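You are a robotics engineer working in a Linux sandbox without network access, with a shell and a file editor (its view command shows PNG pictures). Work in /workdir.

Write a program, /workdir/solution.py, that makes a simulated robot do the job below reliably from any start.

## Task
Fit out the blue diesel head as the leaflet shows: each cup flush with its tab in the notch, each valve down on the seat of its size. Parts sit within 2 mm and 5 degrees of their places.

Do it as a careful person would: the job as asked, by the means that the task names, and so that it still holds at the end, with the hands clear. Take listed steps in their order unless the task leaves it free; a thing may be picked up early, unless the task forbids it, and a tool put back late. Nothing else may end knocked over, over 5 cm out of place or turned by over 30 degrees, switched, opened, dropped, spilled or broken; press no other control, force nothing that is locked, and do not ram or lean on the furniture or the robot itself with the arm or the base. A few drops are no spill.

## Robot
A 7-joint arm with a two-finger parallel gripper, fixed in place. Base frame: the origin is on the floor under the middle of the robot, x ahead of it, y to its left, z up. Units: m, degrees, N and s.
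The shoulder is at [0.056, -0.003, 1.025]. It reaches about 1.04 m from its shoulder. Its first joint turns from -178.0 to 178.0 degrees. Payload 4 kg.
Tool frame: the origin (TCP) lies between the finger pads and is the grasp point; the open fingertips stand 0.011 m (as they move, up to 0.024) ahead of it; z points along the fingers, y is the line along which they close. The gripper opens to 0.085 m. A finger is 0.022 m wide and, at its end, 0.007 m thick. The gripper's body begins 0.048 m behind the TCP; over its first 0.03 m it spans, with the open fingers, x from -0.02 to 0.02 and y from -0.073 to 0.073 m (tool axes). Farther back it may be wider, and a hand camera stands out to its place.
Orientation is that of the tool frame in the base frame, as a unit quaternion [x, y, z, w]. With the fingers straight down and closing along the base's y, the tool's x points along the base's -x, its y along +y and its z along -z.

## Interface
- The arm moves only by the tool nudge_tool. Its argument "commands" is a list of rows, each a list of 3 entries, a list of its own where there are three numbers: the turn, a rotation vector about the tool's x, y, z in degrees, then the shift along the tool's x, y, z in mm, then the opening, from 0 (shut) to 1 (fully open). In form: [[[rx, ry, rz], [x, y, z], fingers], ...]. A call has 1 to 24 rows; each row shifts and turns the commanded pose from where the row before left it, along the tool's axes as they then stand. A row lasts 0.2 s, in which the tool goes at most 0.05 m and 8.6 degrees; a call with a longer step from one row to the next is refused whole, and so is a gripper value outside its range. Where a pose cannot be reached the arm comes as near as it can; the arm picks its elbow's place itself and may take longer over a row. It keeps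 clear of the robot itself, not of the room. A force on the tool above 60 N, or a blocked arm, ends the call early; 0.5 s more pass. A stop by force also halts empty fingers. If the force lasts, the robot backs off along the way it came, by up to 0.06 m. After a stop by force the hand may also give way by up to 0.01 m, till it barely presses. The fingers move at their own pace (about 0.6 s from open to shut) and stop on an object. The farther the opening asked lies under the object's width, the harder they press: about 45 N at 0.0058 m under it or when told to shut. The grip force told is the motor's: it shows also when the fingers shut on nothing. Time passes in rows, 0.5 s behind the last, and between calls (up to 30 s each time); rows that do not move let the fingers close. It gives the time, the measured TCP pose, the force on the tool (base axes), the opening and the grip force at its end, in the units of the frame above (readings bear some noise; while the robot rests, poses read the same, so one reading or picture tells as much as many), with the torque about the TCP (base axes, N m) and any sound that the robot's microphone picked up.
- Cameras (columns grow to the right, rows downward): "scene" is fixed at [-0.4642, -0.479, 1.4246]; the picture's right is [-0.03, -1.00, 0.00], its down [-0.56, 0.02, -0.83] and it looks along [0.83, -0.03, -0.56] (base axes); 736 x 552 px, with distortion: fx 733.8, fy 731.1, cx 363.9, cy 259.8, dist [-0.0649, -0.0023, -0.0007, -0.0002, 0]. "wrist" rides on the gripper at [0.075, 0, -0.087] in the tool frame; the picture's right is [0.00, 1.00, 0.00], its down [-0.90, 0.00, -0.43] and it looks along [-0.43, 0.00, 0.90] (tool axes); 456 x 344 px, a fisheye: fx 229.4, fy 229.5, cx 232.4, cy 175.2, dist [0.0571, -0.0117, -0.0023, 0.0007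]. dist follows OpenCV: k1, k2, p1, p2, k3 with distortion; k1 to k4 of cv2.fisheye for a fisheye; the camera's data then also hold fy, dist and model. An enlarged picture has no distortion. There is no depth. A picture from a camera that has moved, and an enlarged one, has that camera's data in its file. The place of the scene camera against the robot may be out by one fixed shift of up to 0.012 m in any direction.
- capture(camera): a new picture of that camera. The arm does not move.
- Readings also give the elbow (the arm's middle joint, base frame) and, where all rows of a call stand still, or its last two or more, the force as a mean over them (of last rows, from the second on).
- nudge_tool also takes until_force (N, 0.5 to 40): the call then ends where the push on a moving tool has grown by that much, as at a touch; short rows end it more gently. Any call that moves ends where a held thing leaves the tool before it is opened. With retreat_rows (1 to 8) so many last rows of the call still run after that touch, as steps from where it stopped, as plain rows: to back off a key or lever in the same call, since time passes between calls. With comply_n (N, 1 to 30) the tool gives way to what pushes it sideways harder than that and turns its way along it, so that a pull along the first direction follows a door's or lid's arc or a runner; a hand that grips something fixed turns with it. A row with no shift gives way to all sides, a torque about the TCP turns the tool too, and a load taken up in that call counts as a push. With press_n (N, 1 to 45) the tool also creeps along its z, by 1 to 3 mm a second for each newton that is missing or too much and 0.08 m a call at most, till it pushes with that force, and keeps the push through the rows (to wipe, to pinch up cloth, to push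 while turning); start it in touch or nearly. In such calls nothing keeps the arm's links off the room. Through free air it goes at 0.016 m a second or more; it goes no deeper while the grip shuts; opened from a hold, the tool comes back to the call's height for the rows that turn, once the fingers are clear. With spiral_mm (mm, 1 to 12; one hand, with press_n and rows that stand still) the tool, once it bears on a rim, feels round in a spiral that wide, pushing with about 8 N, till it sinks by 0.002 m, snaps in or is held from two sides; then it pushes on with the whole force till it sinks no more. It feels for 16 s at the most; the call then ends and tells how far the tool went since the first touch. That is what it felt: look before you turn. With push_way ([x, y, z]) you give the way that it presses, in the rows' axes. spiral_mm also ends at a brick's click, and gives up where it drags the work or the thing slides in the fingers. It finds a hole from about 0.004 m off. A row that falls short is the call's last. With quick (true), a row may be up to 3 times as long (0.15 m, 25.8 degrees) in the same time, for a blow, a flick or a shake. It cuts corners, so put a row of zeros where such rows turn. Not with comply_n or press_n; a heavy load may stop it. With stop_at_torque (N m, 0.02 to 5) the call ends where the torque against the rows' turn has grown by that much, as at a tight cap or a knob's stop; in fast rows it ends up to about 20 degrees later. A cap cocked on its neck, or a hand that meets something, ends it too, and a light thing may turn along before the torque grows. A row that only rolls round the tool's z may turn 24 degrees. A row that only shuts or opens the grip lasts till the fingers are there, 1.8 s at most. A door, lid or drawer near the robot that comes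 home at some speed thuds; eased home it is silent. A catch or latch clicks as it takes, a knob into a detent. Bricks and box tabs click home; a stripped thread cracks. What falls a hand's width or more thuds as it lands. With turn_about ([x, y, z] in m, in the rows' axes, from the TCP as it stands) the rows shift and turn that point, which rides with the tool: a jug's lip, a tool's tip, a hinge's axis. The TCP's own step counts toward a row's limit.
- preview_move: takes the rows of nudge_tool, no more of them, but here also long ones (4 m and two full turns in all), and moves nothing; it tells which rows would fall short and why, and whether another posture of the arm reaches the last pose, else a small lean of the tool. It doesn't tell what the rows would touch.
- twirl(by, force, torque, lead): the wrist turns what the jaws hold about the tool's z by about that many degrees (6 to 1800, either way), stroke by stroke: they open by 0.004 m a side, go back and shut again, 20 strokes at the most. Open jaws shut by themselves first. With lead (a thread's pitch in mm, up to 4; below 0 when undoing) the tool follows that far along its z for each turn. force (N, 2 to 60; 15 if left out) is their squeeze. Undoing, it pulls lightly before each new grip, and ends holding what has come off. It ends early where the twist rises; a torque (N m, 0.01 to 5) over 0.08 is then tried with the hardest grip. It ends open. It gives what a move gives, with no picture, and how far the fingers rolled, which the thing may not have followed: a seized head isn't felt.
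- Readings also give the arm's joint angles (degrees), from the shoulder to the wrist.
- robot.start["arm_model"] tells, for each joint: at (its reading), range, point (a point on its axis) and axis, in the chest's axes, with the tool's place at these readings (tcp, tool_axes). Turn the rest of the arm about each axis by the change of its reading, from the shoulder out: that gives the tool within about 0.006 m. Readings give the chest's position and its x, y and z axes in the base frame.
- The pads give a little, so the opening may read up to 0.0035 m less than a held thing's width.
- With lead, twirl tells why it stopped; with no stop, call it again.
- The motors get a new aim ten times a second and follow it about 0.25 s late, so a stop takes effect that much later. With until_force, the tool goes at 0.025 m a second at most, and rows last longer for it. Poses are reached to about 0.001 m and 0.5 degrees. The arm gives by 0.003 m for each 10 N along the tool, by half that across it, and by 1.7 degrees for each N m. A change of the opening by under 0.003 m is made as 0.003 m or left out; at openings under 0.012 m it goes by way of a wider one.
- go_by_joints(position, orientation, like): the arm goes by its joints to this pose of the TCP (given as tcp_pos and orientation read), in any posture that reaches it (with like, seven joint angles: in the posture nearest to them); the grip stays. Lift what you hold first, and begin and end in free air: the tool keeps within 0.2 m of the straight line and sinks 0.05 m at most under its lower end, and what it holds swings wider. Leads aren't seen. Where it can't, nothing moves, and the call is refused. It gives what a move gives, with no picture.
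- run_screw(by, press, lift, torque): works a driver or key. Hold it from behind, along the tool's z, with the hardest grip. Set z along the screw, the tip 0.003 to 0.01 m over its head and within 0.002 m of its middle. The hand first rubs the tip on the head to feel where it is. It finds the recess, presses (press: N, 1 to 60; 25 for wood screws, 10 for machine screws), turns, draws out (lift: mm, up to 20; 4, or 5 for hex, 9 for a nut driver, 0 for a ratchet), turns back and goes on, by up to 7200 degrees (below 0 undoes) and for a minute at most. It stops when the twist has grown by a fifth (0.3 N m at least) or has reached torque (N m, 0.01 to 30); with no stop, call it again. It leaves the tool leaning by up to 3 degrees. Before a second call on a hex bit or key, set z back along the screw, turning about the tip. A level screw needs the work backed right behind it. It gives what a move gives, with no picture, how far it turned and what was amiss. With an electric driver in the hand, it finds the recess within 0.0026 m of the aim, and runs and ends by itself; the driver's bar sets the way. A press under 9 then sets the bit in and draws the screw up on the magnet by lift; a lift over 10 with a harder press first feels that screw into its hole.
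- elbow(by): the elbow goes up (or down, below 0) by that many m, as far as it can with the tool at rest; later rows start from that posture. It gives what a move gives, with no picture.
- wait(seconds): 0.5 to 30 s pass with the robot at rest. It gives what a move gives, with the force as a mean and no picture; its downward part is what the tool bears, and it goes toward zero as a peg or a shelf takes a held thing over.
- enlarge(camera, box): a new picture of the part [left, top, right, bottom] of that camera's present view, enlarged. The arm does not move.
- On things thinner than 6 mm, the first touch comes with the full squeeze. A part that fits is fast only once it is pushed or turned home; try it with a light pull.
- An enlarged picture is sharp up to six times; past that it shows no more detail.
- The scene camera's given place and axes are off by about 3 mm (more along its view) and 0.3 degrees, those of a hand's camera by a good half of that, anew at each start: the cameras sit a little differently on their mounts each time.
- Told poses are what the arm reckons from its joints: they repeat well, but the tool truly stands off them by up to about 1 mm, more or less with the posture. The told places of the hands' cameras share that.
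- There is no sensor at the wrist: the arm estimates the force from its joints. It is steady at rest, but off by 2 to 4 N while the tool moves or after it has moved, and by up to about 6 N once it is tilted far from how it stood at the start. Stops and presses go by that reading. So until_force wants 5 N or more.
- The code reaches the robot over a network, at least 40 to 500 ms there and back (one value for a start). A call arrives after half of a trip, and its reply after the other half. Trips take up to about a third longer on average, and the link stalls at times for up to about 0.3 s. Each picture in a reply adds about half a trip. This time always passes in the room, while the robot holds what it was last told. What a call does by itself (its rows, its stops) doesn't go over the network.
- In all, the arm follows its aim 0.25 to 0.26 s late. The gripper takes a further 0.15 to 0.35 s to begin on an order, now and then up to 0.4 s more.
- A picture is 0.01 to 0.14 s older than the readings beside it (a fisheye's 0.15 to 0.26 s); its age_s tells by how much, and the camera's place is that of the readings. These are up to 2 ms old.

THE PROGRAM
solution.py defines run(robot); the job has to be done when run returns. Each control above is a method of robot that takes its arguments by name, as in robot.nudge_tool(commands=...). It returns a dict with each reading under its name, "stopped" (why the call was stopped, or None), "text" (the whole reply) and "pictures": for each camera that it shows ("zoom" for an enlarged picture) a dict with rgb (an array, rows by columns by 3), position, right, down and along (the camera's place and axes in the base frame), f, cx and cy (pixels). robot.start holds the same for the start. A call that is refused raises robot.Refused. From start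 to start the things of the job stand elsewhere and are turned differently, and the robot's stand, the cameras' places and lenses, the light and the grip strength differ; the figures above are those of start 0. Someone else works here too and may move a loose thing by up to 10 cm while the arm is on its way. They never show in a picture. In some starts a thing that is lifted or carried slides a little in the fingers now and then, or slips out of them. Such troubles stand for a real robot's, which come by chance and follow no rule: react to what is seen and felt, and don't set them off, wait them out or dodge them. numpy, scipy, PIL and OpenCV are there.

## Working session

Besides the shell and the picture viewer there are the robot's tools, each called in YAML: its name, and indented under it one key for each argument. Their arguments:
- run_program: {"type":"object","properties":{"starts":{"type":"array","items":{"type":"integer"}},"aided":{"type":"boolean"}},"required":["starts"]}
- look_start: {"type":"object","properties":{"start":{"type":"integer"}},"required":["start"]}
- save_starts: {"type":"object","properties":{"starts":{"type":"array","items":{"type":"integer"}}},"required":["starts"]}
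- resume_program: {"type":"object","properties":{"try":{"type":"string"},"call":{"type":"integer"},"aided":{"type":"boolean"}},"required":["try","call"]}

Start 0 reads:
time_s: 0.0
tcp_pos: [0.3078, -0.3413, 1.0884]
orientation: [0.0, 1.0, 0.0, 0.0]
force: [0.0, 0.0, 0.0]
wrist_torque: [0.0, 0.0, 0.0]
width: 0.0853
finger_force: 0.1
joint angles: [-50.9, 15.0, 4.6, 81.2, -1.2, 84.0, -124.6]
elbow: [0.125, -0.0879, 1.4311]
chest position: [-0.0, -0.0001, 1.0247]
chest axes: [[1.0, 0.0002, 0.0], [-0.0002, 1.0, 0.0], [0.0, 0.0, 1.0]]
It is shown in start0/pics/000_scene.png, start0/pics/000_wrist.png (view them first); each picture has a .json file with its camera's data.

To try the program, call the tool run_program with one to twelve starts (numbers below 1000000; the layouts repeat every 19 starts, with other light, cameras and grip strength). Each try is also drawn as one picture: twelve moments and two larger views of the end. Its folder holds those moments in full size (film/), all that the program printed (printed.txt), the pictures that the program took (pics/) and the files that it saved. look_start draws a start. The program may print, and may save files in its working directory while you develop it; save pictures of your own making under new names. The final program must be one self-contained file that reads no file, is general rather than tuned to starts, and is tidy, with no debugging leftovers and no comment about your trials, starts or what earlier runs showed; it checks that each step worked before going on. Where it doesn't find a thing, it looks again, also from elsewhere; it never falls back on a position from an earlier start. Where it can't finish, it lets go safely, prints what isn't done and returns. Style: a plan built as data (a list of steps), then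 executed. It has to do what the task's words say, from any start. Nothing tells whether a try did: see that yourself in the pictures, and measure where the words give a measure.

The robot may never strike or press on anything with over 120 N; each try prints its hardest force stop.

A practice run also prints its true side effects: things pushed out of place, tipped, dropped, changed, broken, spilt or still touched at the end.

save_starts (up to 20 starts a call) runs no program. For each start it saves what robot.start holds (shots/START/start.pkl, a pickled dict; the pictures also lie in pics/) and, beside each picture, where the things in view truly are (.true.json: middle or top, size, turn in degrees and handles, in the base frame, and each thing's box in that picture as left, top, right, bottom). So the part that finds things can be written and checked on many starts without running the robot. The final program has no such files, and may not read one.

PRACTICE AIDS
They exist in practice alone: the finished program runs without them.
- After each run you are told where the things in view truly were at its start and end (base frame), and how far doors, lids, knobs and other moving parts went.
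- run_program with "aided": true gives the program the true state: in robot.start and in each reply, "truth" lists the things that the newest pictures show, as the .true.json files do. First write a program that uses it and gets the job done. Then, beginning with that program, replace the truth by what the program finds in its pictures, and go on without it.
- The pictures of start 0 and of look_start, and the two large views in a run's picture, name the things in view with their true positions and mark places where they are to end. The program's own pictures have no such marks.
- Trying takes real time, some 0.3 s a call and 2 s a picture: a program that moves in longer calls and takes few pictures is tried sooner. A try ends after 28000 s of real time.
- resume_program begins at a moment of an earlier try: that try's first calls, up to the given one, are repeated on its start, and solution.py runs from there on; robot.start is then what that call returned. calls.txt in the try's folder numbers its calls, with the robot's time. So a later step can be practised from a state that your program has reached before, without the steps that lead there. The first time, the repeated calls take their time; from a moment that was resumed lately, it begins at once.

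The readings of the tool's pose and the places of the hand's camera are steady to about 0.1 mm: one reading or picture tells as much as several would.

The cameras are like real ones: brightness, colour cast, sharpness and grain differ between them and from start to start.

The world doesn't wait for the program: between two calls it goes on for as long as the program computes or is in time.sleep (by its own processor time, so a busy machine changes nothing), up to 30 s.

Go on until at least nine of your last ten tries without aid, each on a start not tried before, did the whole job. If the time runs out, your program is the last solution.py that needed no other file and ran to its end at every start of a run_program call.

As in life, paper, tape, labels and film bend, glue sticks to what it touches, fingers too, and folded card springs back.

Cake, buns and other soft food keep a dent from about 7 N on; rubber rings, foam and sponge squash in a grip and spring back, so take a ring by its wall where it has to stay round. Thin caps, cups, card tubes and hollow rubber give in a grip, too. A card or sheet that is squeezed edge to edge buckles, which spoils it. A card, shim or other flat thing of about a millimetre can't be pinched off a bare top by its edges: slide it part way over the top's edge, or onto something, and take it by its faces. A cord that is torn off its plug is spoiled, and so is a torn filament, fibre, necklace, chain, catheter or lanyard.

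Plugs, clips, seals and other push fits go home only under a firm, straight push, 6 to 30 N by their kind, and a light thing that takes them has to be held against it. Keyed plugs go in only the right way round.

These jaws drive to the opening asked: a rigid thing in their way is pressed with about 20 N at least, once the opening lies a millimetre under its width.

```bash
cd /workdir; ls -laR . | head -50; cat start0/pics/*.json; nproc; free -g; python3 -V; pip list 2>/dev/null | head -50
```

```text
.:
total 16
drwxr-xr-x  4 agent agent 4096 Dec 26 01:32 .
drwxr-xr-x 22 root  root  4096 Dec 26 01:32 ..
drwxr-xr-x  2 agent agent 4096 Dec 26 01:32 pics
drwxr-xr-x  3 agent agent 4096 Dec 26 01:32 start0

./pics:
total 8
drwxr-xr-x 2 agent agent 4096 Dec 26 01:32 .
drwxr-xr-x 4 agent agent 4096 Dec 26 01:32 ..

./start0:
total 12
drwxr-xr-x 3 agent agent 4096 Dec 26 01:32 .
drwxr-xr-x 4 agent agent 4096 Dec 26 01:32 ..
drwxr-xr-x 2 agent agent 4096 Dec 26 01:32 pics

./start0/pics:
total 880
drwxr-xr-x 2 agent agent   4096 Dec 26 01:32 .
drwxr-xr-x 3 agent agent   4096 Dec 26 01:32 ..
-rw-r--r-- 1 agent agent    281 Jan  1  1970 000_scene.json
-rw-r--r-- 1 agent agent 628664 Jan  1  1970 000_scene.png
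-rw-r--r-- 1 agent agent    272 Jan  1  1970 000_wrist.json
-rw-r--r-- 1 agent agent 251594 Jan  1  1970 000_wrist.png
{"position": [-0.4642, -0.479, 1.4246], "right": [-0.0307, -0.9995, 0.0], "down": [-0.5556, 0.0171, -0.8313], "along": [0.8309, -0.0255, -0.5559], "f": 733.8, "cx": 363.9, "cy": 259.8, "fy": 731.1, "dist": [-0.0649, -0.0023, -0.0007, -0.0002, 0], "model": "radial", "age_s": 0.027}{"position": [0.2332, -0.342, 1.1769], "right": [-0.0009, 1.0, 0.0017], "down": [0.9029, 0.0001, 0.4298], "along": [0.4298, 0.0019, -0.9029], "f": 229.4, "cx": 232.4, "cy": 175.2, "fy": 229.5, "dist": [0.0571, -0.0117, -0.0023, 0.0007], "model": "fisheye", "age_s": 0.197}2
               total        used        free      shared  buff/cache   available
Mem:               3           0           3           0           0           3
Swap:              0           0           0
Python 3.13.15
```

View /workdir/start0/pics/000_scene.png

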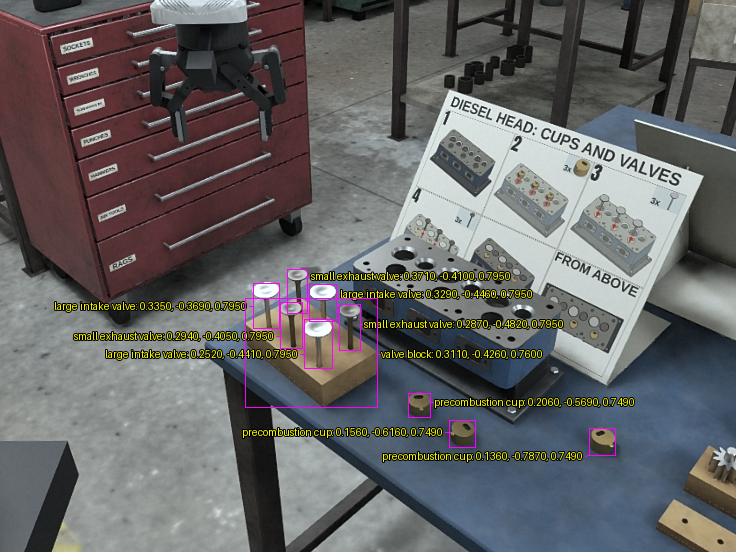

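View /workdir/start0/pics/000_wrist.png

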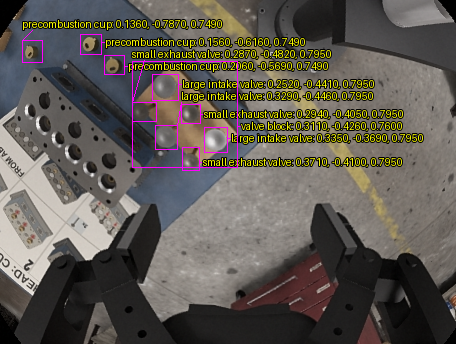

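save_starts:
  starts: [0,1,2,3,4,5,6,7,8,9,10,11,12,13,14,15,16,17,18]

```text
shots/0: start.pkl, pics/000_scene.true.json, pics/000_wrist.true.json
shots/1: start.pkl, pics/000_scene.true.json, pics/000_wrist.true.json
shots/2: start.pkl, pics/000_scene.true.json, pics/000_wrist.true.json
shots/3: start.pkl, pics/000_scene.true.json, pics/000_wrist.true.json
shots/4: start.pkl, pics/000_scene.true.json, pics/000_wrist.true.json
shots/5: start.pkl, pics/000_scene.true.json, pics/000_wrist.true.json
shots/6: start.pkl, pics/000_scene.true.json, pics/000_wrist.true.json
shots/7: start.pkl, pics/000_scene.true.json, pics/000_wrist.true.json
shots/8: start.pkl, pics/000_scene.true.json, pics/000_wrist.true.json
shots/9: start.pkl, pics/000_scene.true.json, pics/000_wrist.true.json
shots/10: start.pkl, pics/000_scene.true.json, pics/000_wrist.true.json
shots/11: start.pkl, pics/000_scene.true.json, pics/000_wrist.true.json
shots/12: start.pkl, pics/000_scene.true.json, pics/000_wrist.true.json
shots/13: start.pkl, pics/000_scene.true.json, pics/000_wrist.true.json
shots/14: start.pkl, pics/000_scene.true.json, pics/000_wrist.true.json
shots/15: start.pkl, pics/000_scene.true.json, pics/000_wrist.true.json
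shots/16: start.pkl, pics/000_scene.true.json, pics/000_wrist.true.json
shots/17: start.pkl, pics/000_scene.true.json, pics/000_wrist.true.json
shots/18: start.pkl, pics/000_scene.true.json, pics/000_wrist.true.json
```

```bash
cd /workdir; ls -R shots | head -30; python3 -c "
import numpy, scipy, cv2, PIL; print(numpy.__version__, scipy.__version__, cv2.__version__, PIL.__version__)"; python3 -c "import matplotlib; print(matplotlib.__version__)"
```

```text
shots:
0
1
10
11
12
13
14
15
16
17
18
2
3
4
5
6
7
8
9

shots/0:
pics
start.pkl

shots/0/pics:
000_scene.json
000_scene.png
000_scene.true.json
000_wrist.json
2.3.5 1.16.1 4.12.0 12.3.0Traceback (most recent call last):
  File "<string>", line 1, in <module>
    import matplotlib; print(matplotlib.__version__)
    ^^^^^^^^^^^^^^^^^
ModuleNotFoundError: No module named 'matplotlib'
```

```bash
cd /workdir; cat shots/0/pics/000_scene.true.json; echo; python3 -c "
import pickle
s=pickle.load(open('shots/0/start.pkl','rb'))
for k,v in s.items():
    if k=='pictures':
        for c,p in v.items(): print(c,{a:(b if a!='rgb' else b.shape) for a,b in p.items()})
    else: print(k,':',v)
"
python3 -c "
import cv2,numpy as np
for j,rng in enumerate([range(0,6),range(6,12),range(12,19)]):
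    ims=[cv2.imread(f'shots/{i}/pics/000_scene.png') for i in rng]
    while len(ims)%3: ims.append(np.zeros_like(ims[0]))
    rows=[np.hstack(ims[k:k+3]) for k in range(0,len(ims),3)]
    cv2.imwrite(f'pics/m{j}.jpg',np.vstack(rows))
"
```

```text
{"time_s": 0.0, "things": [{"name": "large intake valve", "centre": [0.329, -0.446, 0.795], "size": [0.036, 0.036, 0.098], "yaw": -139.0, "tilt": 0, "foot_top_z": [0.746, 0.844], "box": [309, 284, 336, 321]}, {"name": "small exhaust valve", "centre": [0.371, -0.41, 0.795], "size": [0.028, 0.028, 0.098], "yaw": -139.0, "tilt": 0, "foot_top_z": [0.746, 0.844], "box": [287, 269, 307, 313]}, {"name": "precombustion cup", "centre": [0.206, -0.569, 0.749], "size": [0.028, 0.032, 0.018], "yaw": -86.0, "tilt": 0, "foot_top_z": [0.74, 0.758], "box": [408, 393, 430, 417]}, {"name": "large intake valve", "centre": [0.335, -0.369, 0.795], "size": [0.036, 0.036, 0.098], "yaw": -139.0, "tilt": 0, "foot_top_z": [0.746, 0.844], "box": [253, 283, 279, 328]}, {"name": "small exhaust valve", "centre": [0.287, -0.482, 0.795], "size": [0.028, 0.028, 0.098], "yaw": -139.0, "tilt": 0, "foot_top_z": [0.746, 0.844], "box": [339, 304, 360, 350]}, {"name": "precombustion cup", "centre": [0.156, -0.616, 0.749], "size": [0.028, 0.032, 0.018], "yaw": -154.0, "tilt": 0, "foot_top_z": [0.74, 0.758], "box": [449, 420, 475, 447]}, {"name": "large intake valve", "centre": [0.252, -0.441, 0.795], "size": [0.036, 0.036, 0.098], "yaw": -139.0, "tilt": 0, "foot_top_z": [0.746, 0.844], "box": [304, 319, 332, 368]}, {"name": "small exhaust valve", "centre": [0.294, -0.405, 0.795], "size": [0.028, 0.028, 0.098], "yaw": -139.0, "tilt": 0, "foot_top_z": [0.746, 0.844], "box": [280, 302, 302, 348]}, {"name": "precombustion cup", "centre": [0.136, -0.787, 0.749], "size":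 [0.028, 0.032, 0.018], "yaw": -68.0, "tilt": 0, "foot_top_z": [0.74, 0.758], "box": [589, 428, 615, 455]}, {"name": "valve block", "centre": [0.311, -0.426, 0.76], "size": [0.17, 0.096, 0.04], "yaw": -139.0, "tilt": 0, "foot_top_z": [0.74, 0.78], "box": [245, 298, 377, 407]}]}
stopped : None
text : time_s: 0.0
tcp_pos: [0.3078, -0.3413, 1.0884]
orientation: [0.0, 1.0, 0.0, 0.0]
force: [0.0, 0.0, 0.0]
wrist_torque: [0.0, 0.0, 0.0]
width: 0.0853
finger_force: 0.1
joint angles: [-50.9, 15.0, 4.6, 81.2, -1.2, 84.0, -124.6]
elbow: [0.125, -0.0879, 1.4311]
chest position: [-0.0, -0.0001, 1.0247]
chest axes: [[1.0, 0.0002, 0.0], [-0.0002, 1.0, 0.0], [0.0, 0.0, 1.0]]
time_s : 0.0
tcp_pos : [0.3078, -0.3413, 1.0884]
orientation : [0.0, 1.0, 0.0, 0.0]
force : [0.0, 0.0, 0.0]
wrist_torque : [0.0, 0.0, 0.0]
width : 0.0853
finger_force : 0.1
joint angles : [-50.9, 15.0, 4.6, 81.2, -1.2, 84.0, -124.6]
elbow : [0.125, -0.0879, 1.4311]
chest position : [-0.0, -0.0001, 1.0247]
chest axes : [[1.0, 0.0002, 0.0], [-0.0002, 1.0, 0.0], [0.0, 0.0, 1.0]]
scene {'position': array([-0.4642, -0.479 ,  1.4246]), 'right': array([-0.0307, -0.9995,  0.    ]), 'down': array([-0.5556,  0.0171, -0.8313]), 'along': array([ 0.8309, -0.0255, -0.5559]), 'f': 733.8, 'cx': 363.9, 'cy': 259.8, 'fy': 731.1, 'dist': array([-0.0649, -0.0023, -0.0007, -0.0002,  0.    ]), 'model': 'radial', 'age_s': 0.027, 'rgb': (552, 736, 3)}
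wrist {'position': array([ 0.2332, -0.342 ,  1.1769]), 'right': array([-9.0e-04,  1.0e+00,  1.7e-03]), 'down': array([9.029e-01, 1.000e-04, 4.298e-01]), 'along': array([ 0.4298,  0.0019, -0.9029]), 'f': 229.4, 'cx': 232.4, 'cy': 175.2, 'fy': 229.5, 'dist': array([ 0.0571, -0.0117, -0.0023,  0.0007]), 'model': 'fisheye', 'age_s': 0.197, 'rgb': (344, 456, 3)}
arm_model : {'at': [-50.88, 14.97, 4.56, 81.17, -1.2, 83.95, -124.62], 'range': [[-175.0, 175.0], [-126.0, 126.0], [-175.0, 175.0], [2.0, 145.0], [-175.0, 175.0], [-117.0, 117.0], [-175.0, 175.0]], 'point': [[0.06, 0.0, -0.1284], [0.0558, -0.0034, 0.0], [0.0852, -0.0496, 0.2032], [0.1247, -0.0881, 0.4064], [0.2476, -0.2551, 0.3841], [0.3075, -0.3417, 0.3729], [0.3076, -0.3415, 0.2054]], 'axis': [[0.0, 0.0, 1.0], [0.7758, 0.631, 0.0], [-0.1629, 0.2003, -0.9661], [0.8218, 0.5694, -0.0205], [-0.5645, 0.8186, 0.1061], [0.8233, 0.5677, 0.0002], [0.0003, -0.0008, 1.0]], 'slides': [False, False, False, False, False, False, False], 'tcp': [0.3076, -0.3413, 0.0634], 'tool_axes': [[-1.0, 0.0005, 0.0003], [0.0005, 1.0, 0.0008], [-0.0003, 0.0008, -1.0]]}
```

View /workdir/pics/m0.jpg

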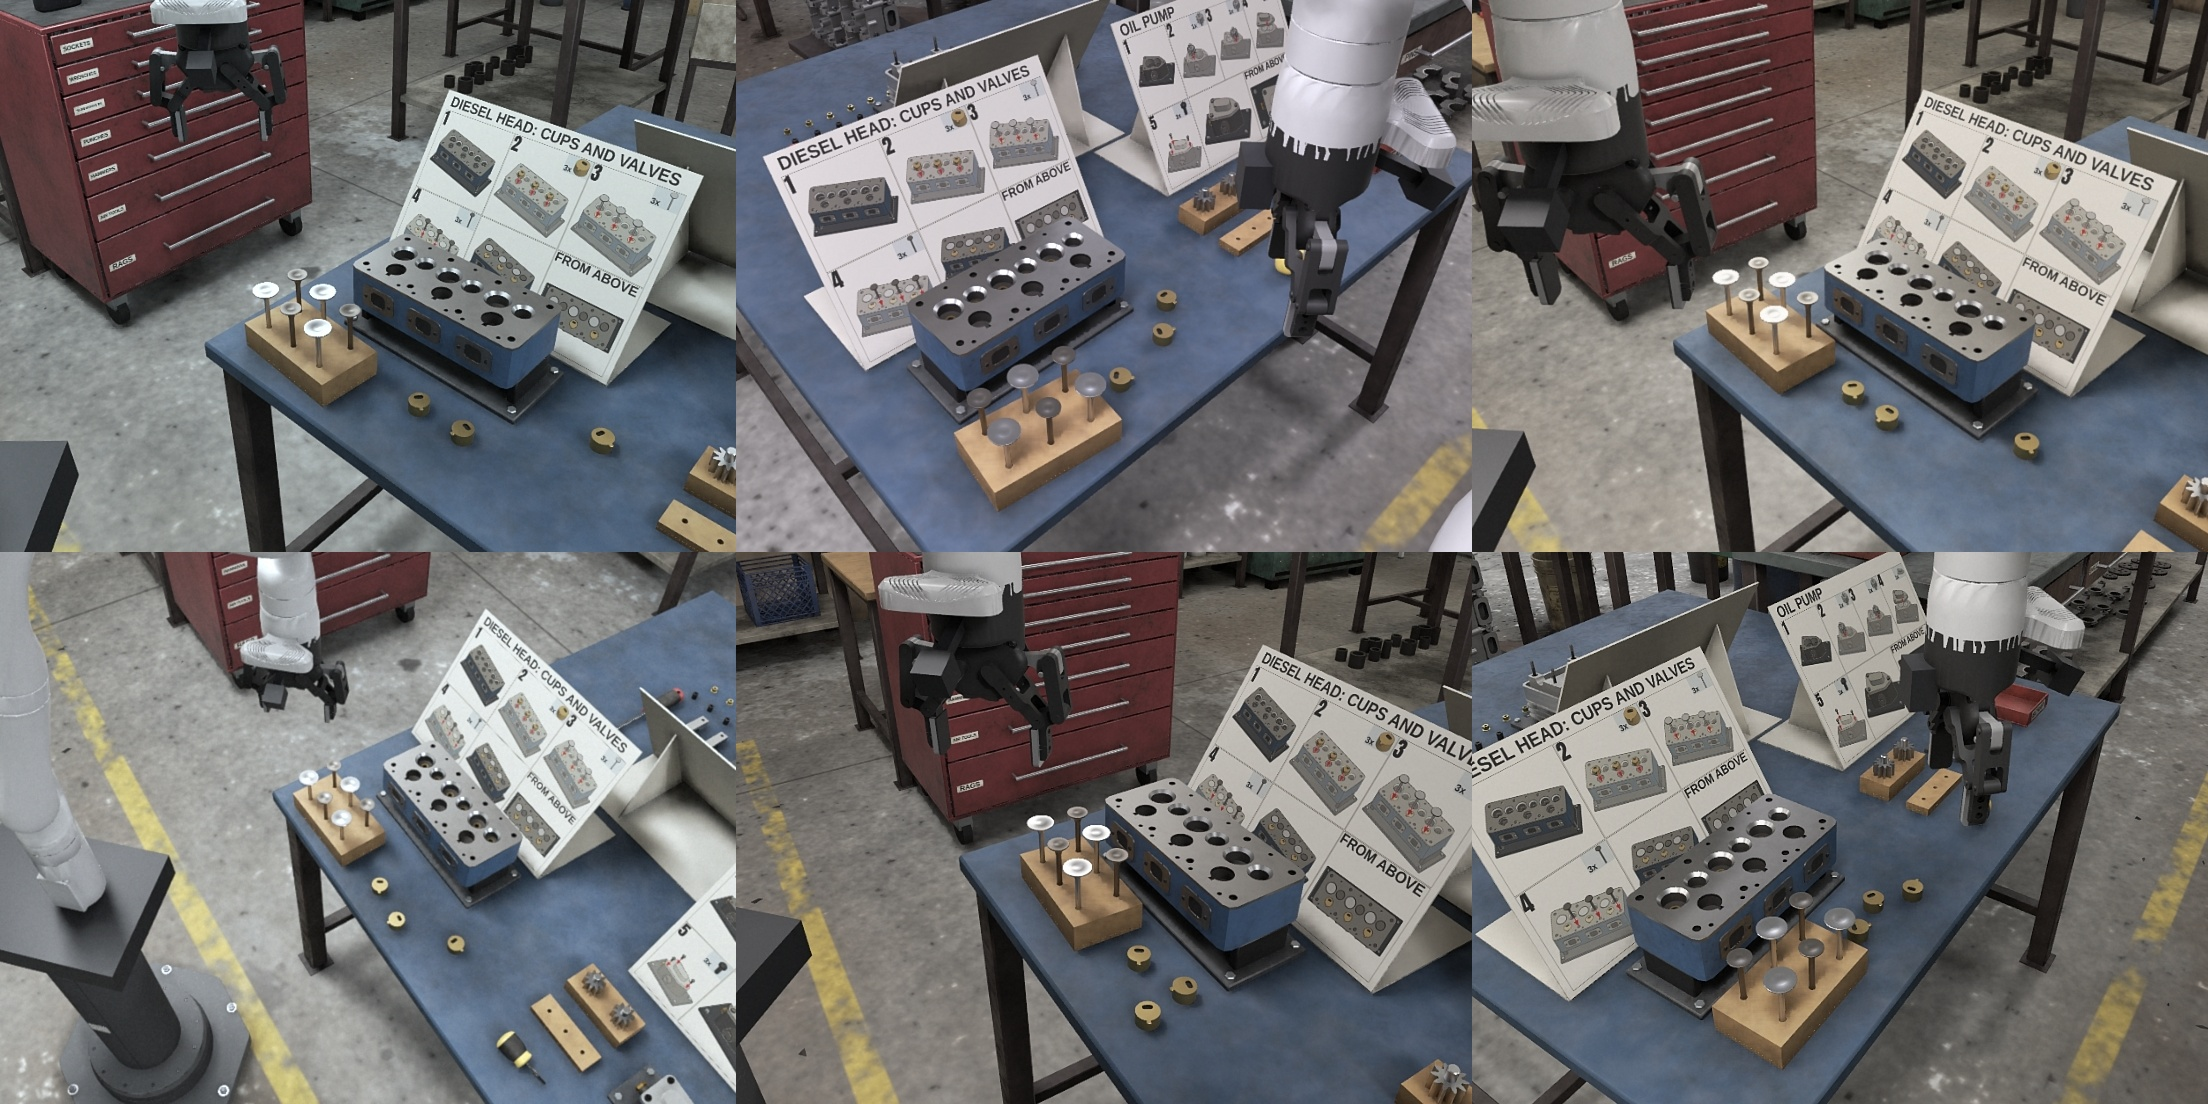

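View /workdir/pics/m1.jpg

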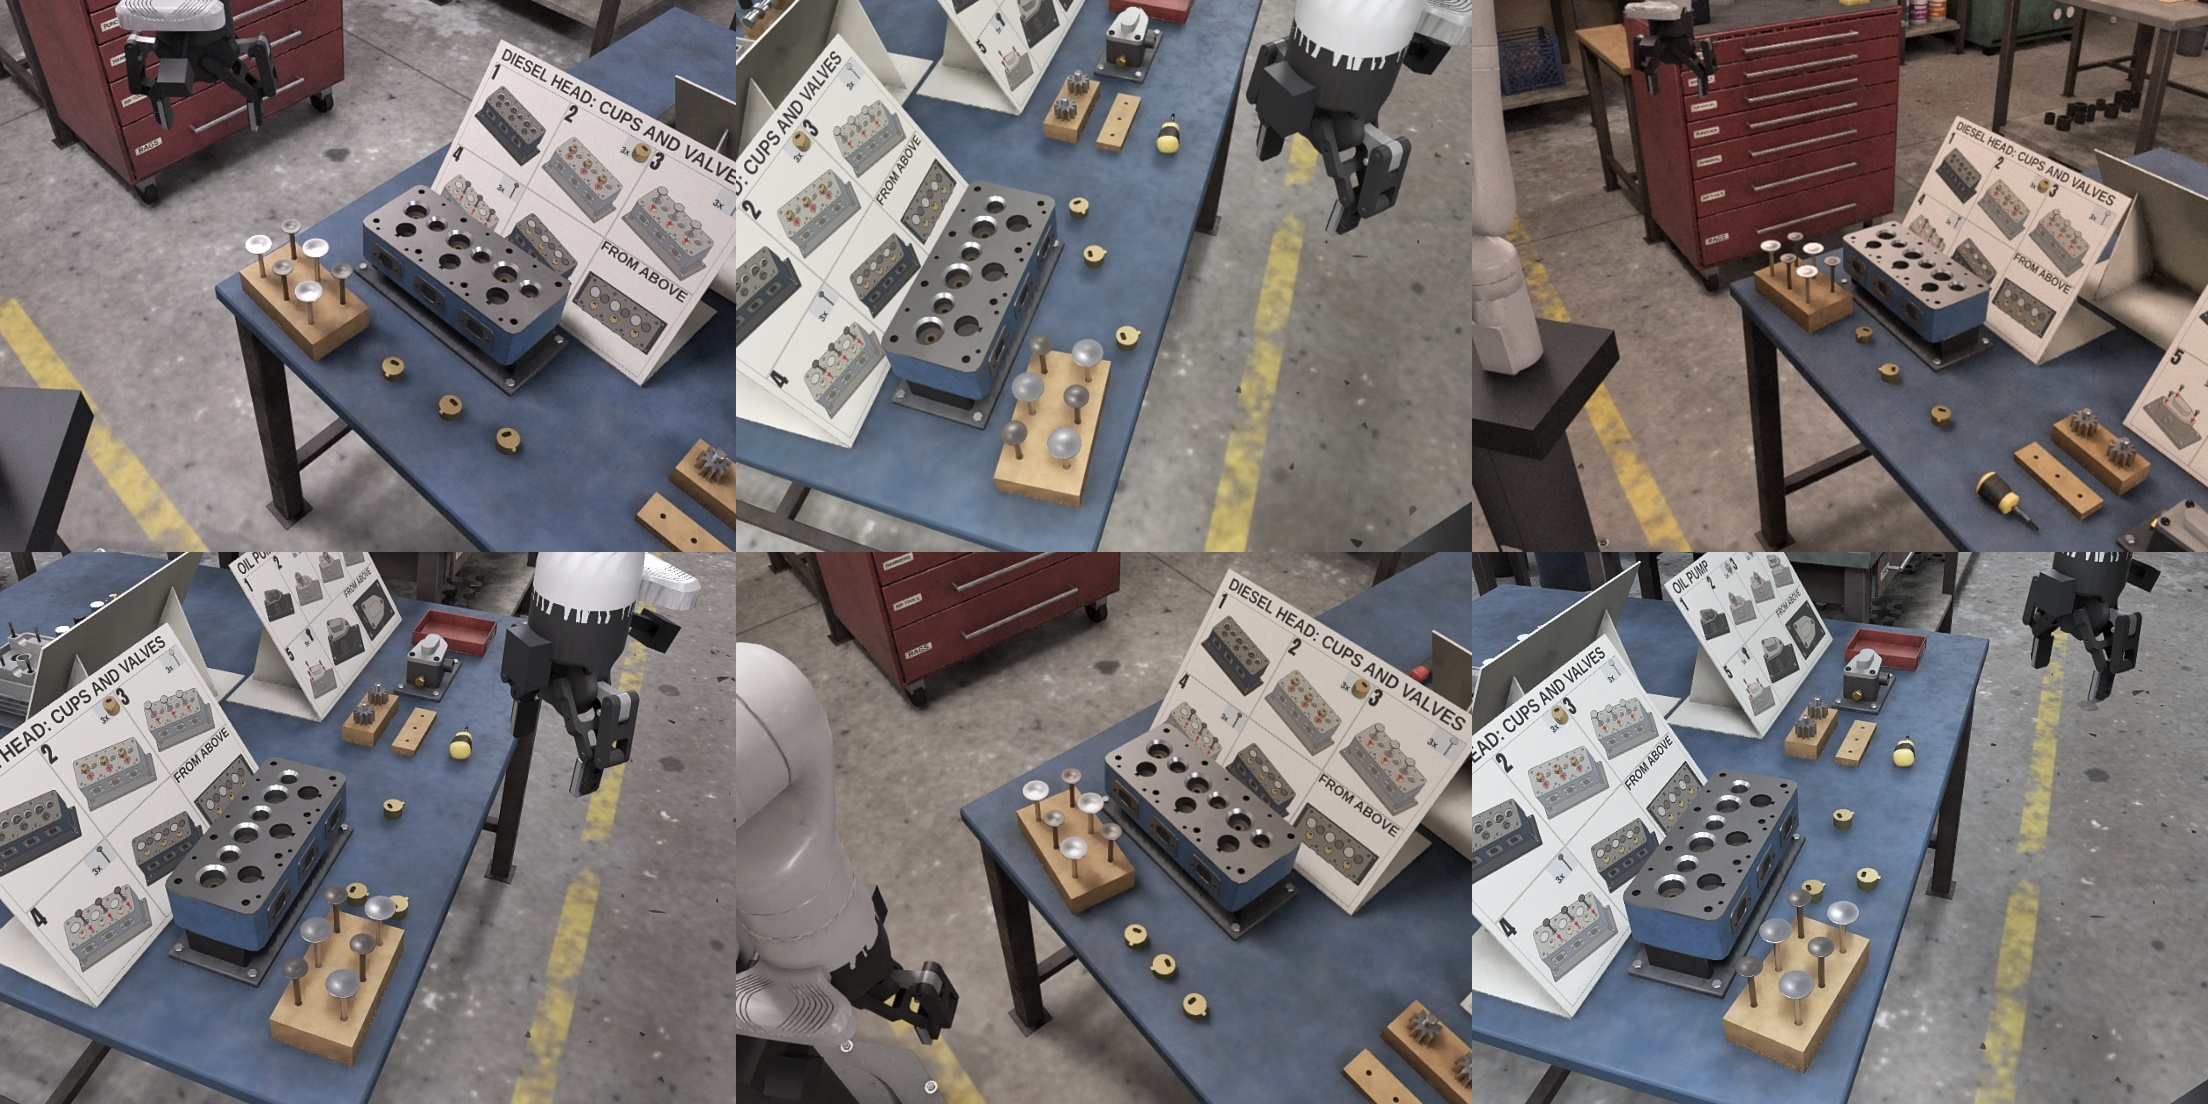

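View /workdir/pics/m2.jpg

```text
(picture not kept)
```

```bash
cd /workdir; python3 -c "
import pickle,json,numpy as np
for i in range(19):
    s=pickle.load(open(f'shots/{i}/start.pkl','rb'))
    t=json.load(open(f'shots/{i}/pics/000_scene.true.json'))['things']
    print(i,'tcp',s['tcp_pos'],s['orientation'],'cam',s['pictures']['scene']['position'],s['pictures']['scene']['rgb'].shape, s['pictures']['wrist']['rgb'].shape, s['chest position'])
    print('   ',[(x['name'][:5],x['centre'],x['yaw']) for x in t if 'block' in x['name'] or 'cup' in x['name']], len(t))
"
```

```text
0 tcp [0.3078, -0.3413, 1.0884] [0.0, 1.0, 0.0, 0.0] cam [-0.4642 -0.479   1.4246] (552, 736, 3) (344, 456, 3) [-0.0, -0.0001, 1.0247]
    [('preco', [0.206, -0.569, 0.749], -86.0), ('preco', [0.156, -0.616, 0.749], -154.0), ('preco', [0.136, -0.787, 0.749], -68.0), ('valve', [0.311, -0.426, 0.76], -139.0)] 10
1 tcp [0.0598, -0.3716, 1.0862] [0.0, 1.0, 0.0, 0.0] cam [0.1939 0.0705 1.4759] (552, 736, 3) (344, 456, 3) [0.0001, -0.0001, 1.0249]
    [('preco', [0.191, -0.549, 0.749], -96.0), ('preco', [0.129, -0.698, 0.749], -133.0), ('preco', [0.135, -0.632, 0.749], -72.0), ('valve', [0.286, -0.449, 0.76], -142.0)] 10
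2 tcp [-0.047, -0.3733, 1.1132] [0.0, 1.0, 0.0, 0.0] cam [-0.4502 -0.5476  1.3961] (552, 736, 3) (344, 456, 3) [-0.0, -0.0001, 1.0249]
    [('preco', [0.243, -0.532, 0.749], -79.0), ('preco', [0.201, -0.573, 0.749], -130.0), ('preco', [0.16, -0.739, 0.749], -80.0)] 9
3 tcp [0.2321, -0.3849, 1.1159] [0.0, 1.0, 0.0, 0.0] cam [-0.4852 -0.6483  1.8753] (552, 736, 3) (344, 456, 3) [0.0001, -0.0001, 1.0246]
    [('preco', [0.18, -0.526, 0.749], -81.0), ('preco', [0.119, -0.568, 0.749], -144.0), ('preco', [0.097, -0.677, 0.749], -42.0), ('valve', [0.305, -0.419, 0.76], -133.0)] 10
4 tcp [0.0972, -0.4518, 1.0714] [0.002, 1.0, 0.0, 0.0] cam [-0.4284 -0.6835  1.3672] (552, 736, 3) (344, 456, 3) [0.0002, 0.0, 1.0248]
    [('preco', [0.195, -0.575, 0.749], -79.0), ('preco', [0.158, -0.634, 0.749], -149.0), ('preco', [0.11, -0.603, 0.749], -74.0), ('valve', [0.294, -0.472, 0.76], -138.0)] 10
5 tcp [0.1323, -0.4288, 1.0638] [0.001, 1.0, -0.001, 0.0] cam [0.3463 0.0934 1.4144] (552, 736, 3) (344, 456, 3) [0.0, 0.0, 1.0247]
    [('preco', [0.181, -0.573, 0.749], -88.0), ('preco', [0.15, -0.621, 0.749], -157.0), ('preco', [0.091, -0.636, 0.749], -38.0), ('valve', [0.279, -0.485, 0.76], -135.0)] 10
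6 tcp [0.2799, -0.3329, 1.0911] [0.0, 1.0, 0.0, 0.0] cam [-0.3398 -0.519   1.5402] (552, 736, 3) (344, 456, 3) [-0.0001, 0.0002, 1.0246]
    [('preco', [0.207, -0.533, 0.749], -117.0), ('preco', [0.151, -0.605, 0.749], -139.0), ('preco', [0.106, -0.675, 0.749], -70.0), ('valve', [0.317, -0.407, 0.76], -137.0)] 10
7 tcp [0.1047, -0.3612, 1.135] [0.001, 1.0, 0.0, 0.0] cam [ 0.4357 -0.0717  1.5597] (552, 736, 3) (344, 456, 3) [-0.0, -0.0, 1.0248]
    [('preco', [0.175, -0.501, 0.749], -101.0), ('preco', [0.13, -0.728, 0.749], -180.0), ('preco', [0.151, -0.639, 0.749], -108.0), ('valve', [0.311, -0.433, 0.76], -130.0)] 10
8 tcp [0.4246, -0.1769, 1.0895] [-0.001, 1.0, 0.0, 0.0] cam [-0.737  -0.7402  1.5071] (552, 736, 3) (344, 456, 3) [0.0001, -0.0, 1.0249]
    [('preco', [0.236, -0.555, 0.749], -111.0), ('preco', [0.15, -0.613, 0.749], -170.0), ('preco', [0.068, -0.705, 0.749], -96.0), ('valve', [0.324, -0.424, 0.76], -128.0)] 10
9 tcp [0.1252, -0.3547, 1.0897] [0.002, 1.0, 0.001, 0.001] cam [0.4686 0.0491 1.4622] (552, 736, 3) (344, 456, 3) [-0.0, 0.0, 1.0247]
    [('preco', [0.184, -0.517, 0.749], -77.0), ('preco', [0.224, -0.557, 0.749], -136.0), ('preco', [0.106, -0.696, 0.749], -93.0), ('valve', [0.299, -0.429, 0.76], -134.0)] 10
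10 tcp [-0.1054, -0.361, 1.0379] [-0.001, 1.0, 0.0, 0.0] cam [-0.3117 -0.5756  1.5849] (552, 736, 3) (344, 456, 3) [0.0001, -0.0, 1.0247]
    [('preco', [0.161, -0.555, 0.749], -105.0), ('preco', [0.122, -0.593, 0.749], -152.0), ('preco', [0.073, -0.638, 0.749], -44.0)] 9
11 tcp [-0.051, -0.4665, 1.0509] [0.0, 1.0, 0.0, -0.001] cam [0.515  0.0496 1.4179] (552, 736, 3) (344, 456, 3) [0.0001, 0.0001, 1.0248]
    [('preco', [0.218, -0.576, 0.749], -99.0), ('preco', [0.143, -0.56, 0.749], -134.0), ('preco', [0.109, -0.692, 0.749], -98.0)] 10
12 tcp [-0.1168, -0.3578, 1.0721] [0.0, 1.0, 0.0, 0.0] cam [-0.2989 -0.679   1.577 ] (552, 736, 3) (344, 456, 3) [-0.0, 0.0001, 1.0249]
    [('preco', [0.148, -0.719, 0.749], -120.0), ('preco', [0.247, -0.551, 0.749], -166.0), ('preco', [0.151, -0.605, 0.749], -107.0)] 9
13 tcp [0.0601, -0.3712, 1.1162] [0.001, 1.0, -0.001, 0.0] cam [ 0.3831 -0.0577  1.5665] (552, 736, 3) (344, 456, 3) [-0.0001, 0.0001, 1.0248]
    [('preco', [0.198, -0.569, 0.749], -88.0), ('preco', [0.149, -0.629, 0.749], -175.0), ('preco', [0.116, -0.768, 0.749], -43.0), ('valve', [0.319, -0.439, 0.76], -153.0)] 10
14 tcp [-0.0479, -0.3731, 1.0577] [0.0, 1.0, 0.001, 0.0] cam [0.5068 0.0419 1.4606] (552, 736, 3) (344, 456, 3) [0.0001, 0.0001, 1.0249]
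    [('preco', [0.229, -0.549, 0.749], -112.0), ('preco', [0.127, -0.715, 0.749], 179.0), ('preco', [0.133, -0.581, 0.749], -95.0)] 9
15 tcp [-0.1018, -0.362, 1.0686] [0.0, 1.0, -0.001, 0.0] cam [0.2352 0.0166 1.6047] (552, 736, 3) (344, 456, 3) [-0.0001, 0.0, 1.0248]
    [('preco', [0.253, -0.516, 0.749], -124.0), ('preco', [0.152, -0.631, 0.749], -126.0), ('preco', [0.177, -0.562, 0.749], -87.0)] 9
16 tcp [0.3199, -0.3331, 1.113] [0.0, 1.0, 0.0, 0.0] cam [-0.2849 -0.5954  1.6064] (552, 736, 3) (344, 456, 3) [0.0, 0.0, 1.0246]
    [('preco', [0.205, -0.534, 0.749], -114.0), ('preco', [0.118, -0.609, 0.749], -130.0), ('preco', [0.121, -0.788, 0.749], -65.0), ('valve', [0.337, -0.425, 0.76], -134.0)] 10
17 tcp [0.3024, -0.3156, 1.087] [-0.002, 1.0, -0.001, 0.0] cam [-0.7689 -0.6513  1.5266] (552, 736, 3) (344, 456, 3) [0.0001, 0.0002, 1.0246]
    [('preco', [0.199, -0.564, 0.749], -100.0), ('preco', [0.189, -0.762, 0.749], -136.0), ('preco', [0.077, -0.717, 0.749], -107.0), ('valve', [0.331, -0.429, 0.76], -144.0)] 10
18 tcp [0.1153, -0.3582, 1.1168] [0.0, 1.0, 0.0, 0.0] cam [ 0.3363 -0.0654  1.5765] (552, 736, 3) (344, 456, 3) [-0.0001, 0.0002, 1.0246]
    [('preco', [0.194, -0.555, 0.749], -98.0), ('preco', [0.153, -0.705, 0.749], -165.0), ('preco', [0.072, -0.693, 0.749], -108.0), ('valve', [0.305, -0.441, 0.76], -141.0)] 10
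```

```bash
mkdir -p /workdir/dev; cd /workdir; cat > dev/base.py <<'EOF'
import numpy as np, cv2, pickle
from scipy.spatial.transform import Rotation as Rot

def down(yaw, tilt=0.0):
    """tool z down, tool x along the bearing yaw; tilt about tool y"""
    c, s = np.cos(np.radians(yaw)), np.sin(np.radians(yaw))
    R = np.array([[c, s, 0], [s, -c, 0], [0, 0, -1.0]])
    return R @ Rot.from_euler('y', tilt, degrees=True).as_matrix()

class Arm:
    def __init__(s, robot):
        s.r = robot; s.last = robot.start; s.open = 1.0
        s.p = np.array(robot.start['tcp_pos'], float); s.R = Rot.from_quat(robot.start['orientation']).as_matrix()
        s.n = 0
    def pose(s):
        return np.array(s.last['tcp_pos'], float), Rot.from_quat(s.last['orientation']).as_matrix()
    def rows(s, p0, R0, p, R, op, step=0.04, turn=7.5):
        rv = Rot.from_matrix(R0.T @ R).as_rotvec()
        n = max(1, int(np.ceil(max(np.linalg.norm(p - p0) / step, np.degrees(np.linalg.norm(rv)) / turn))))
        out = []
        for i in range(n):
            Ri = R0 @ Rot.from_rotvec(rv * i / n).as_matrix()
            out.append([np.degrees(rv / n).tolist(), (Ri.T @ (p - p0) / n * 1000).tolist(), op])
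        return out
    def go(s, p, R=None, op=None, step=0.04, sync=True, **kw):
        if sync: s.p, s.R = s.pose()
        p = np.array(p, float); R = s.R if R is None else R
        if op is not None: s.open = op
        rows = s.rows(s.p, s.R, p, R, s.open, step)
        for i in range(0, len(rows), 24):
            s.last = s.r.nudge_tool(commands=rows[i:i + 24], **kw)
        s.p, s.R = p, R
        q, Q = s.pose()
        print('go', np.round(p, 4), 'err mm', np.round((q - p) * 1000, 2), 'deg', np.round(np.degrees(Rot.from_matrix(R.T @ Q).as_rotvec()), 2), 'F', s.last['force'], 'w', s.last['width'], s.last['stopped'], list(s.last.get('pictures', {})), s.last['time_s'], s.last['joint angles'])
        return s.last
    def keep(s, name, rep):
        pickle.dump(rep, open(f'{name}.pkl', 'wb'))
        return rep
EOF
cat > dev/e1.py <<'EOF'
def run(robot):
    a = Arm(robot)
    a.keep('leaf1', robot.enlarge(camera='scene', box=[380, 80, 720, 335]))
    a.keep('head1', robot.enlarge(camera='scene', box=[340, 220, 580, 400]))
    r = robot.capture(camera='wrist'); print(r['text'])
    hx, hy = 0.33, -0.63
    for k, (yaw, off, z) in enumerate([(135, 0.0, 1.05), (135, 0.0, 0.95), (135,-0.0,0.90)]):
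        r = a.go([hx, hy, z], down(yaw))
        print(r['text'])
        a.keep(f'w{k}', robot.capture(camera='wrist'))
        r = a.keep(f'z{k}', robot.enlarge(camera='wrist', box=[150, 60, 310, 180]))
        print(r['text']); print({k: v for k, v in r['pictures']['zoom'].items() if k != 'rgb'}, r['pictures']['zoom']['rgb'].shape)
        if k == 1: break
    a.go([0.25, -0.55, 1.0], down(135, -35))
    a.keep('leaf2', robot.capture(camera='wrist'))
    a.keep('leaf3', robot.enlarge(camera='wrist', box=[100, 60, 360, 260]))
EOF
cat dev/base.py dev/e1.py > solution.py
```

```text
(no output)
```

run_program:
  starts: [0]
  aided: true

```text
start 0: the program ran to its end; ended at 8 s after 12 calls; force stops 0; side effects: none; picture: runs/002_start0/film.png
truly, at the start (base frame, m): large intake valve middle [0.329, -0.446, 0.795], turned -139.0 degrees; small exhaust valve middle [0.371, -0.41, 0.795], turned -139.0 degrees; precombustion cup middle [0.206, -0.569, 0.749], turned -86.0 degrees; large intake valve middle [0.335, -0.369, 0.795], turned -139.0 degrees; small exhaust valve middle [0.287, -0.482, 0.795], turned -139.0 degrees; precombustion cup middle [0.156, -0.616, 0.749], turned -154.0 degrees; large intake valve middle [0.252, -0.441, 0.795], turned -139.0 degrees; small exhaust valve middle [0.294, -0.405, 0.795], turned -139.0 degrees; precombustion cup middle [0.136, -0.787, 0.749], turned -68.0 degrees; valve block middle [0.311, -0.426, 0.76], turned -139.0 degrees
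truly, at the end (base frame, m): large intake valve middle [0.329, -0.446, 0.795], turned -139.0 degrees; small exhaust valve middle [0.371, -0.41, 0.795], turned -139.0 degrees; precombustion cup middle [0.206, -0.569, 0.749], turned -86.0 degrees; large intake valve middle [0.335, -0.369, 0.795], turned -139.0 degrees; small exhaust valve middle [0.287, -0.482, 0.795], turned -139.0 degrees; precombustion cup middle [0.156, -0.616, 0.749], turned -154.0 degrees; large intake valve middle [0.252, -0.441, 0.795], turned -139.0 degrees; small exhaust valve middle [0.294, -0.405, 0.795], turned -139.0 degrees; precombustion cup middle [0.136, -0.787, 0.749], turned -68.0 degrees; valve block middle [0.311, -0.426, 0.76], turned -139.0 degrees; leaflet middle [0.46, -0.75, 0.873], turned -137.0 degrees
taken
go [ 0.33 -0.63  1.05] err mm [-3.4 36.2  3.8] deg [-0.3  -0.12 -5.85] F [-1.5, 1.0, -0.6] w 0.0853 None [] 3.1 [-65.2, 59.4, 15.1, 7.0, -14.5, 113.9, -152.2]
time_s: 3.1
tcp_pos: [0.3266, -0.5938, 1.0538]
orientation: [0.335, 0.942, 0.002, 0.002]
force: [-1.5, 1.0, -0.6]
wrist_torque: [-0.15, -0.3, 0.07]
width: 0.0853
finger_force: 0.1
joint angles: [-65.2, 59.4, 15.1, 7.0, -14.5, 113.9, -152.2]
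elbow: [0.207, -0.332, 1.2381]
out of reach, approached as far as the arm can: row 8 (row 8: the arm is stretched; short by 0.037 m and 6.0 degrees)
joints allow a turn about the tool's z of: [20.0, -330.0]
chest position: [-0.0, -0.0001, 1.0247]
chest axes: [[1.0, 0.0, 0.0], [0.0, 1.0, 0.0], [0.0, 0.0, 1.0]]
2.55 times; it has an f, cx and cy of its own
{'position': array([ 0.2692, -0.547 ,  1.1425]), 'right': array([0.6317, 0.7752, 0.0057]), 'down': array([ 0.6979, -0.5718,  0.4312]), 'along': array([ 0.3375, -0.2684, -0.9022]), 'f': 584.3, 'cx': 235.2, 'cy': 386.0, 'age_s': 0.199} (456, 456, 3)
go [ 0.33 -0.63  0.95] err mm [-1.  -0.1  0.2] deg [0.13 0.32 0.18] F [-2.1, 1.2, 1.6] w 0.0853 None [] 4.8 [-64.5, 62.9, 16.0, 19.3, -14.1, 98.7, -155.4]
time_s: 4.8
tcp_pos: [0.329, -0.6301, 0.9502]
orientation: [0.384, 0.923, 0.0, -0.003]
force: [-2.1, 1.2, 1.6]
wrist_torque: [-0.22, -0.5, -0.03]
width: 0.0853
finger_force: 0.0
joint angles: [-64.5, 62.9, 16.0, 19.3, -14.1, 98.7, -155.4]
elbow: [0.217, -0.3409, 1.2149]
joints allow a turn about the tool's z of: [20.0, -340.0]
chest position: [-0.0, -0.0001, 1.0247]
chest axes: [[1.0, 0.0, 0.0], [0.0, 1.0, 0.0], [0.0, 0.0, 1.0]]
2.55 times; it has an f, cx and cy of its own
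{'position': array([ 0.2776, -0.5776,  1.0393]), 'right': array([ 0.7079,  0.7063, -0.0016]), 'down': array([ 0.6398, -0.6402,  0.4253]), 'along': array([ 0.2994, -0.3021, -0.905 ]), 'f': 584.3, 'cx': 235.2, 'cy': 386.0, 'age_s': 0.186} (456, 456, 3)
go [ 0.25 -0.55  1.  ] err mm [0.  0.3 0.1] deg [ 0.26 -0.16 -0.18] F [-0.5, -2.2, 2.2] w 0.0853 None [] 7.3 [-84.5, 22.2, -4.3, 98.8, -33.4, 33.9, -120.0]
```

```bash
cd /workdir; ls -R runs/002_start0; cat runs/002_start0/calls.txt | cut -c1-200
```

```text
runs/002_start0:
calls.txt
film
film.png
head1.pkl
leaf1.pkl
leaf2.pkl
leaf3.pkl
pics
printed.txt
solution.py
w0.pkl
w1.pkl
z0.pkl
z1.pkl

runs/002_start0/film:
00_0s.png
01_0s.png
02_0s.png
03_5s.png
04_5s.png
05_5s.png
06_5s.png
07_5s.png
08_5s.png
09_8s.png
10_8s.png
11_8s.png

runs/002_start0/pics:
000_scene.json
000_scene.png
000_wrist.json
000_wrist.png
001_zoom.json
001_zoom.png
002_zoom.json
002_zoom.png
003_wrist.json
003_wrist.png
005_wrist.json
005_wrist.png
006_zoom.json
006_zoom.png
008_wrist.json
008_wrist.png
009_zoom.json
009_zoom.png
012_wrist.json
012_wrist.png
013_zoom.json
013_zoom.png
1 0.1 s enlarge
2 0.2 s enlarge
3 0.4 s capture
4 3.1 s nudge_tool
5 3.2 s capture
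6 3.4 s enlarge
7 4.8 s nudge_tool
8 4.9 s capture
9 5.0 s enlarge
10 7.3 s nudge_tool
11 7.4 s capture
12 7.5 s enlarge
```

```bash
cd /workdir; cat > dev/mont.py <<'EOF'
import sys,cv2,numpy as np
def mont(files,out,cols=3,h=700):
    ims=[]
    for f in files:
        im=cv2.imread(f) if isinstance(f,str) else f
        s=h/im.shape[0]; ims.append(cv2.resize(im,None,fx=s,fy=s,interpolation=cv2.INTER_CUBIC))
    w=max(i.shape[1] for i in ims)
    ims=[cv2.copyMakeBorder(i,0,h-i.shape[0] if h>i.shape[0] else 0,0,w-i.shape[1],cv2.BORDER_CONSTANT)[:h] for i in ims]
    while len(ims)%cols: ims.append(np.zeros_like(ims[0]))
    cv2.imwrite(out,np.vstack([np.hstack(ims[k:k+cols]) for k in range(0,len(ims),cols)]))
if __name__=='__main__':
    mont(sys.argv[4:],sys.argv[1],int(sys.argv[2]),int(sys.argv[3]))
EOF
P=runs/002_start0/pics; python3 dev/mont.py pics/a.jpg 2 750 $P/001_zoom.png $P/002_zoom.png $P/005_wrist.png $P/008_wrist.png;  python3 dev/mont.py pics/b.jpg 2 750 $P/006_zoom.png $P/009_zoom.png $P/012_wrist.png $P/013_zoom.png
```

```text
(no output)
```

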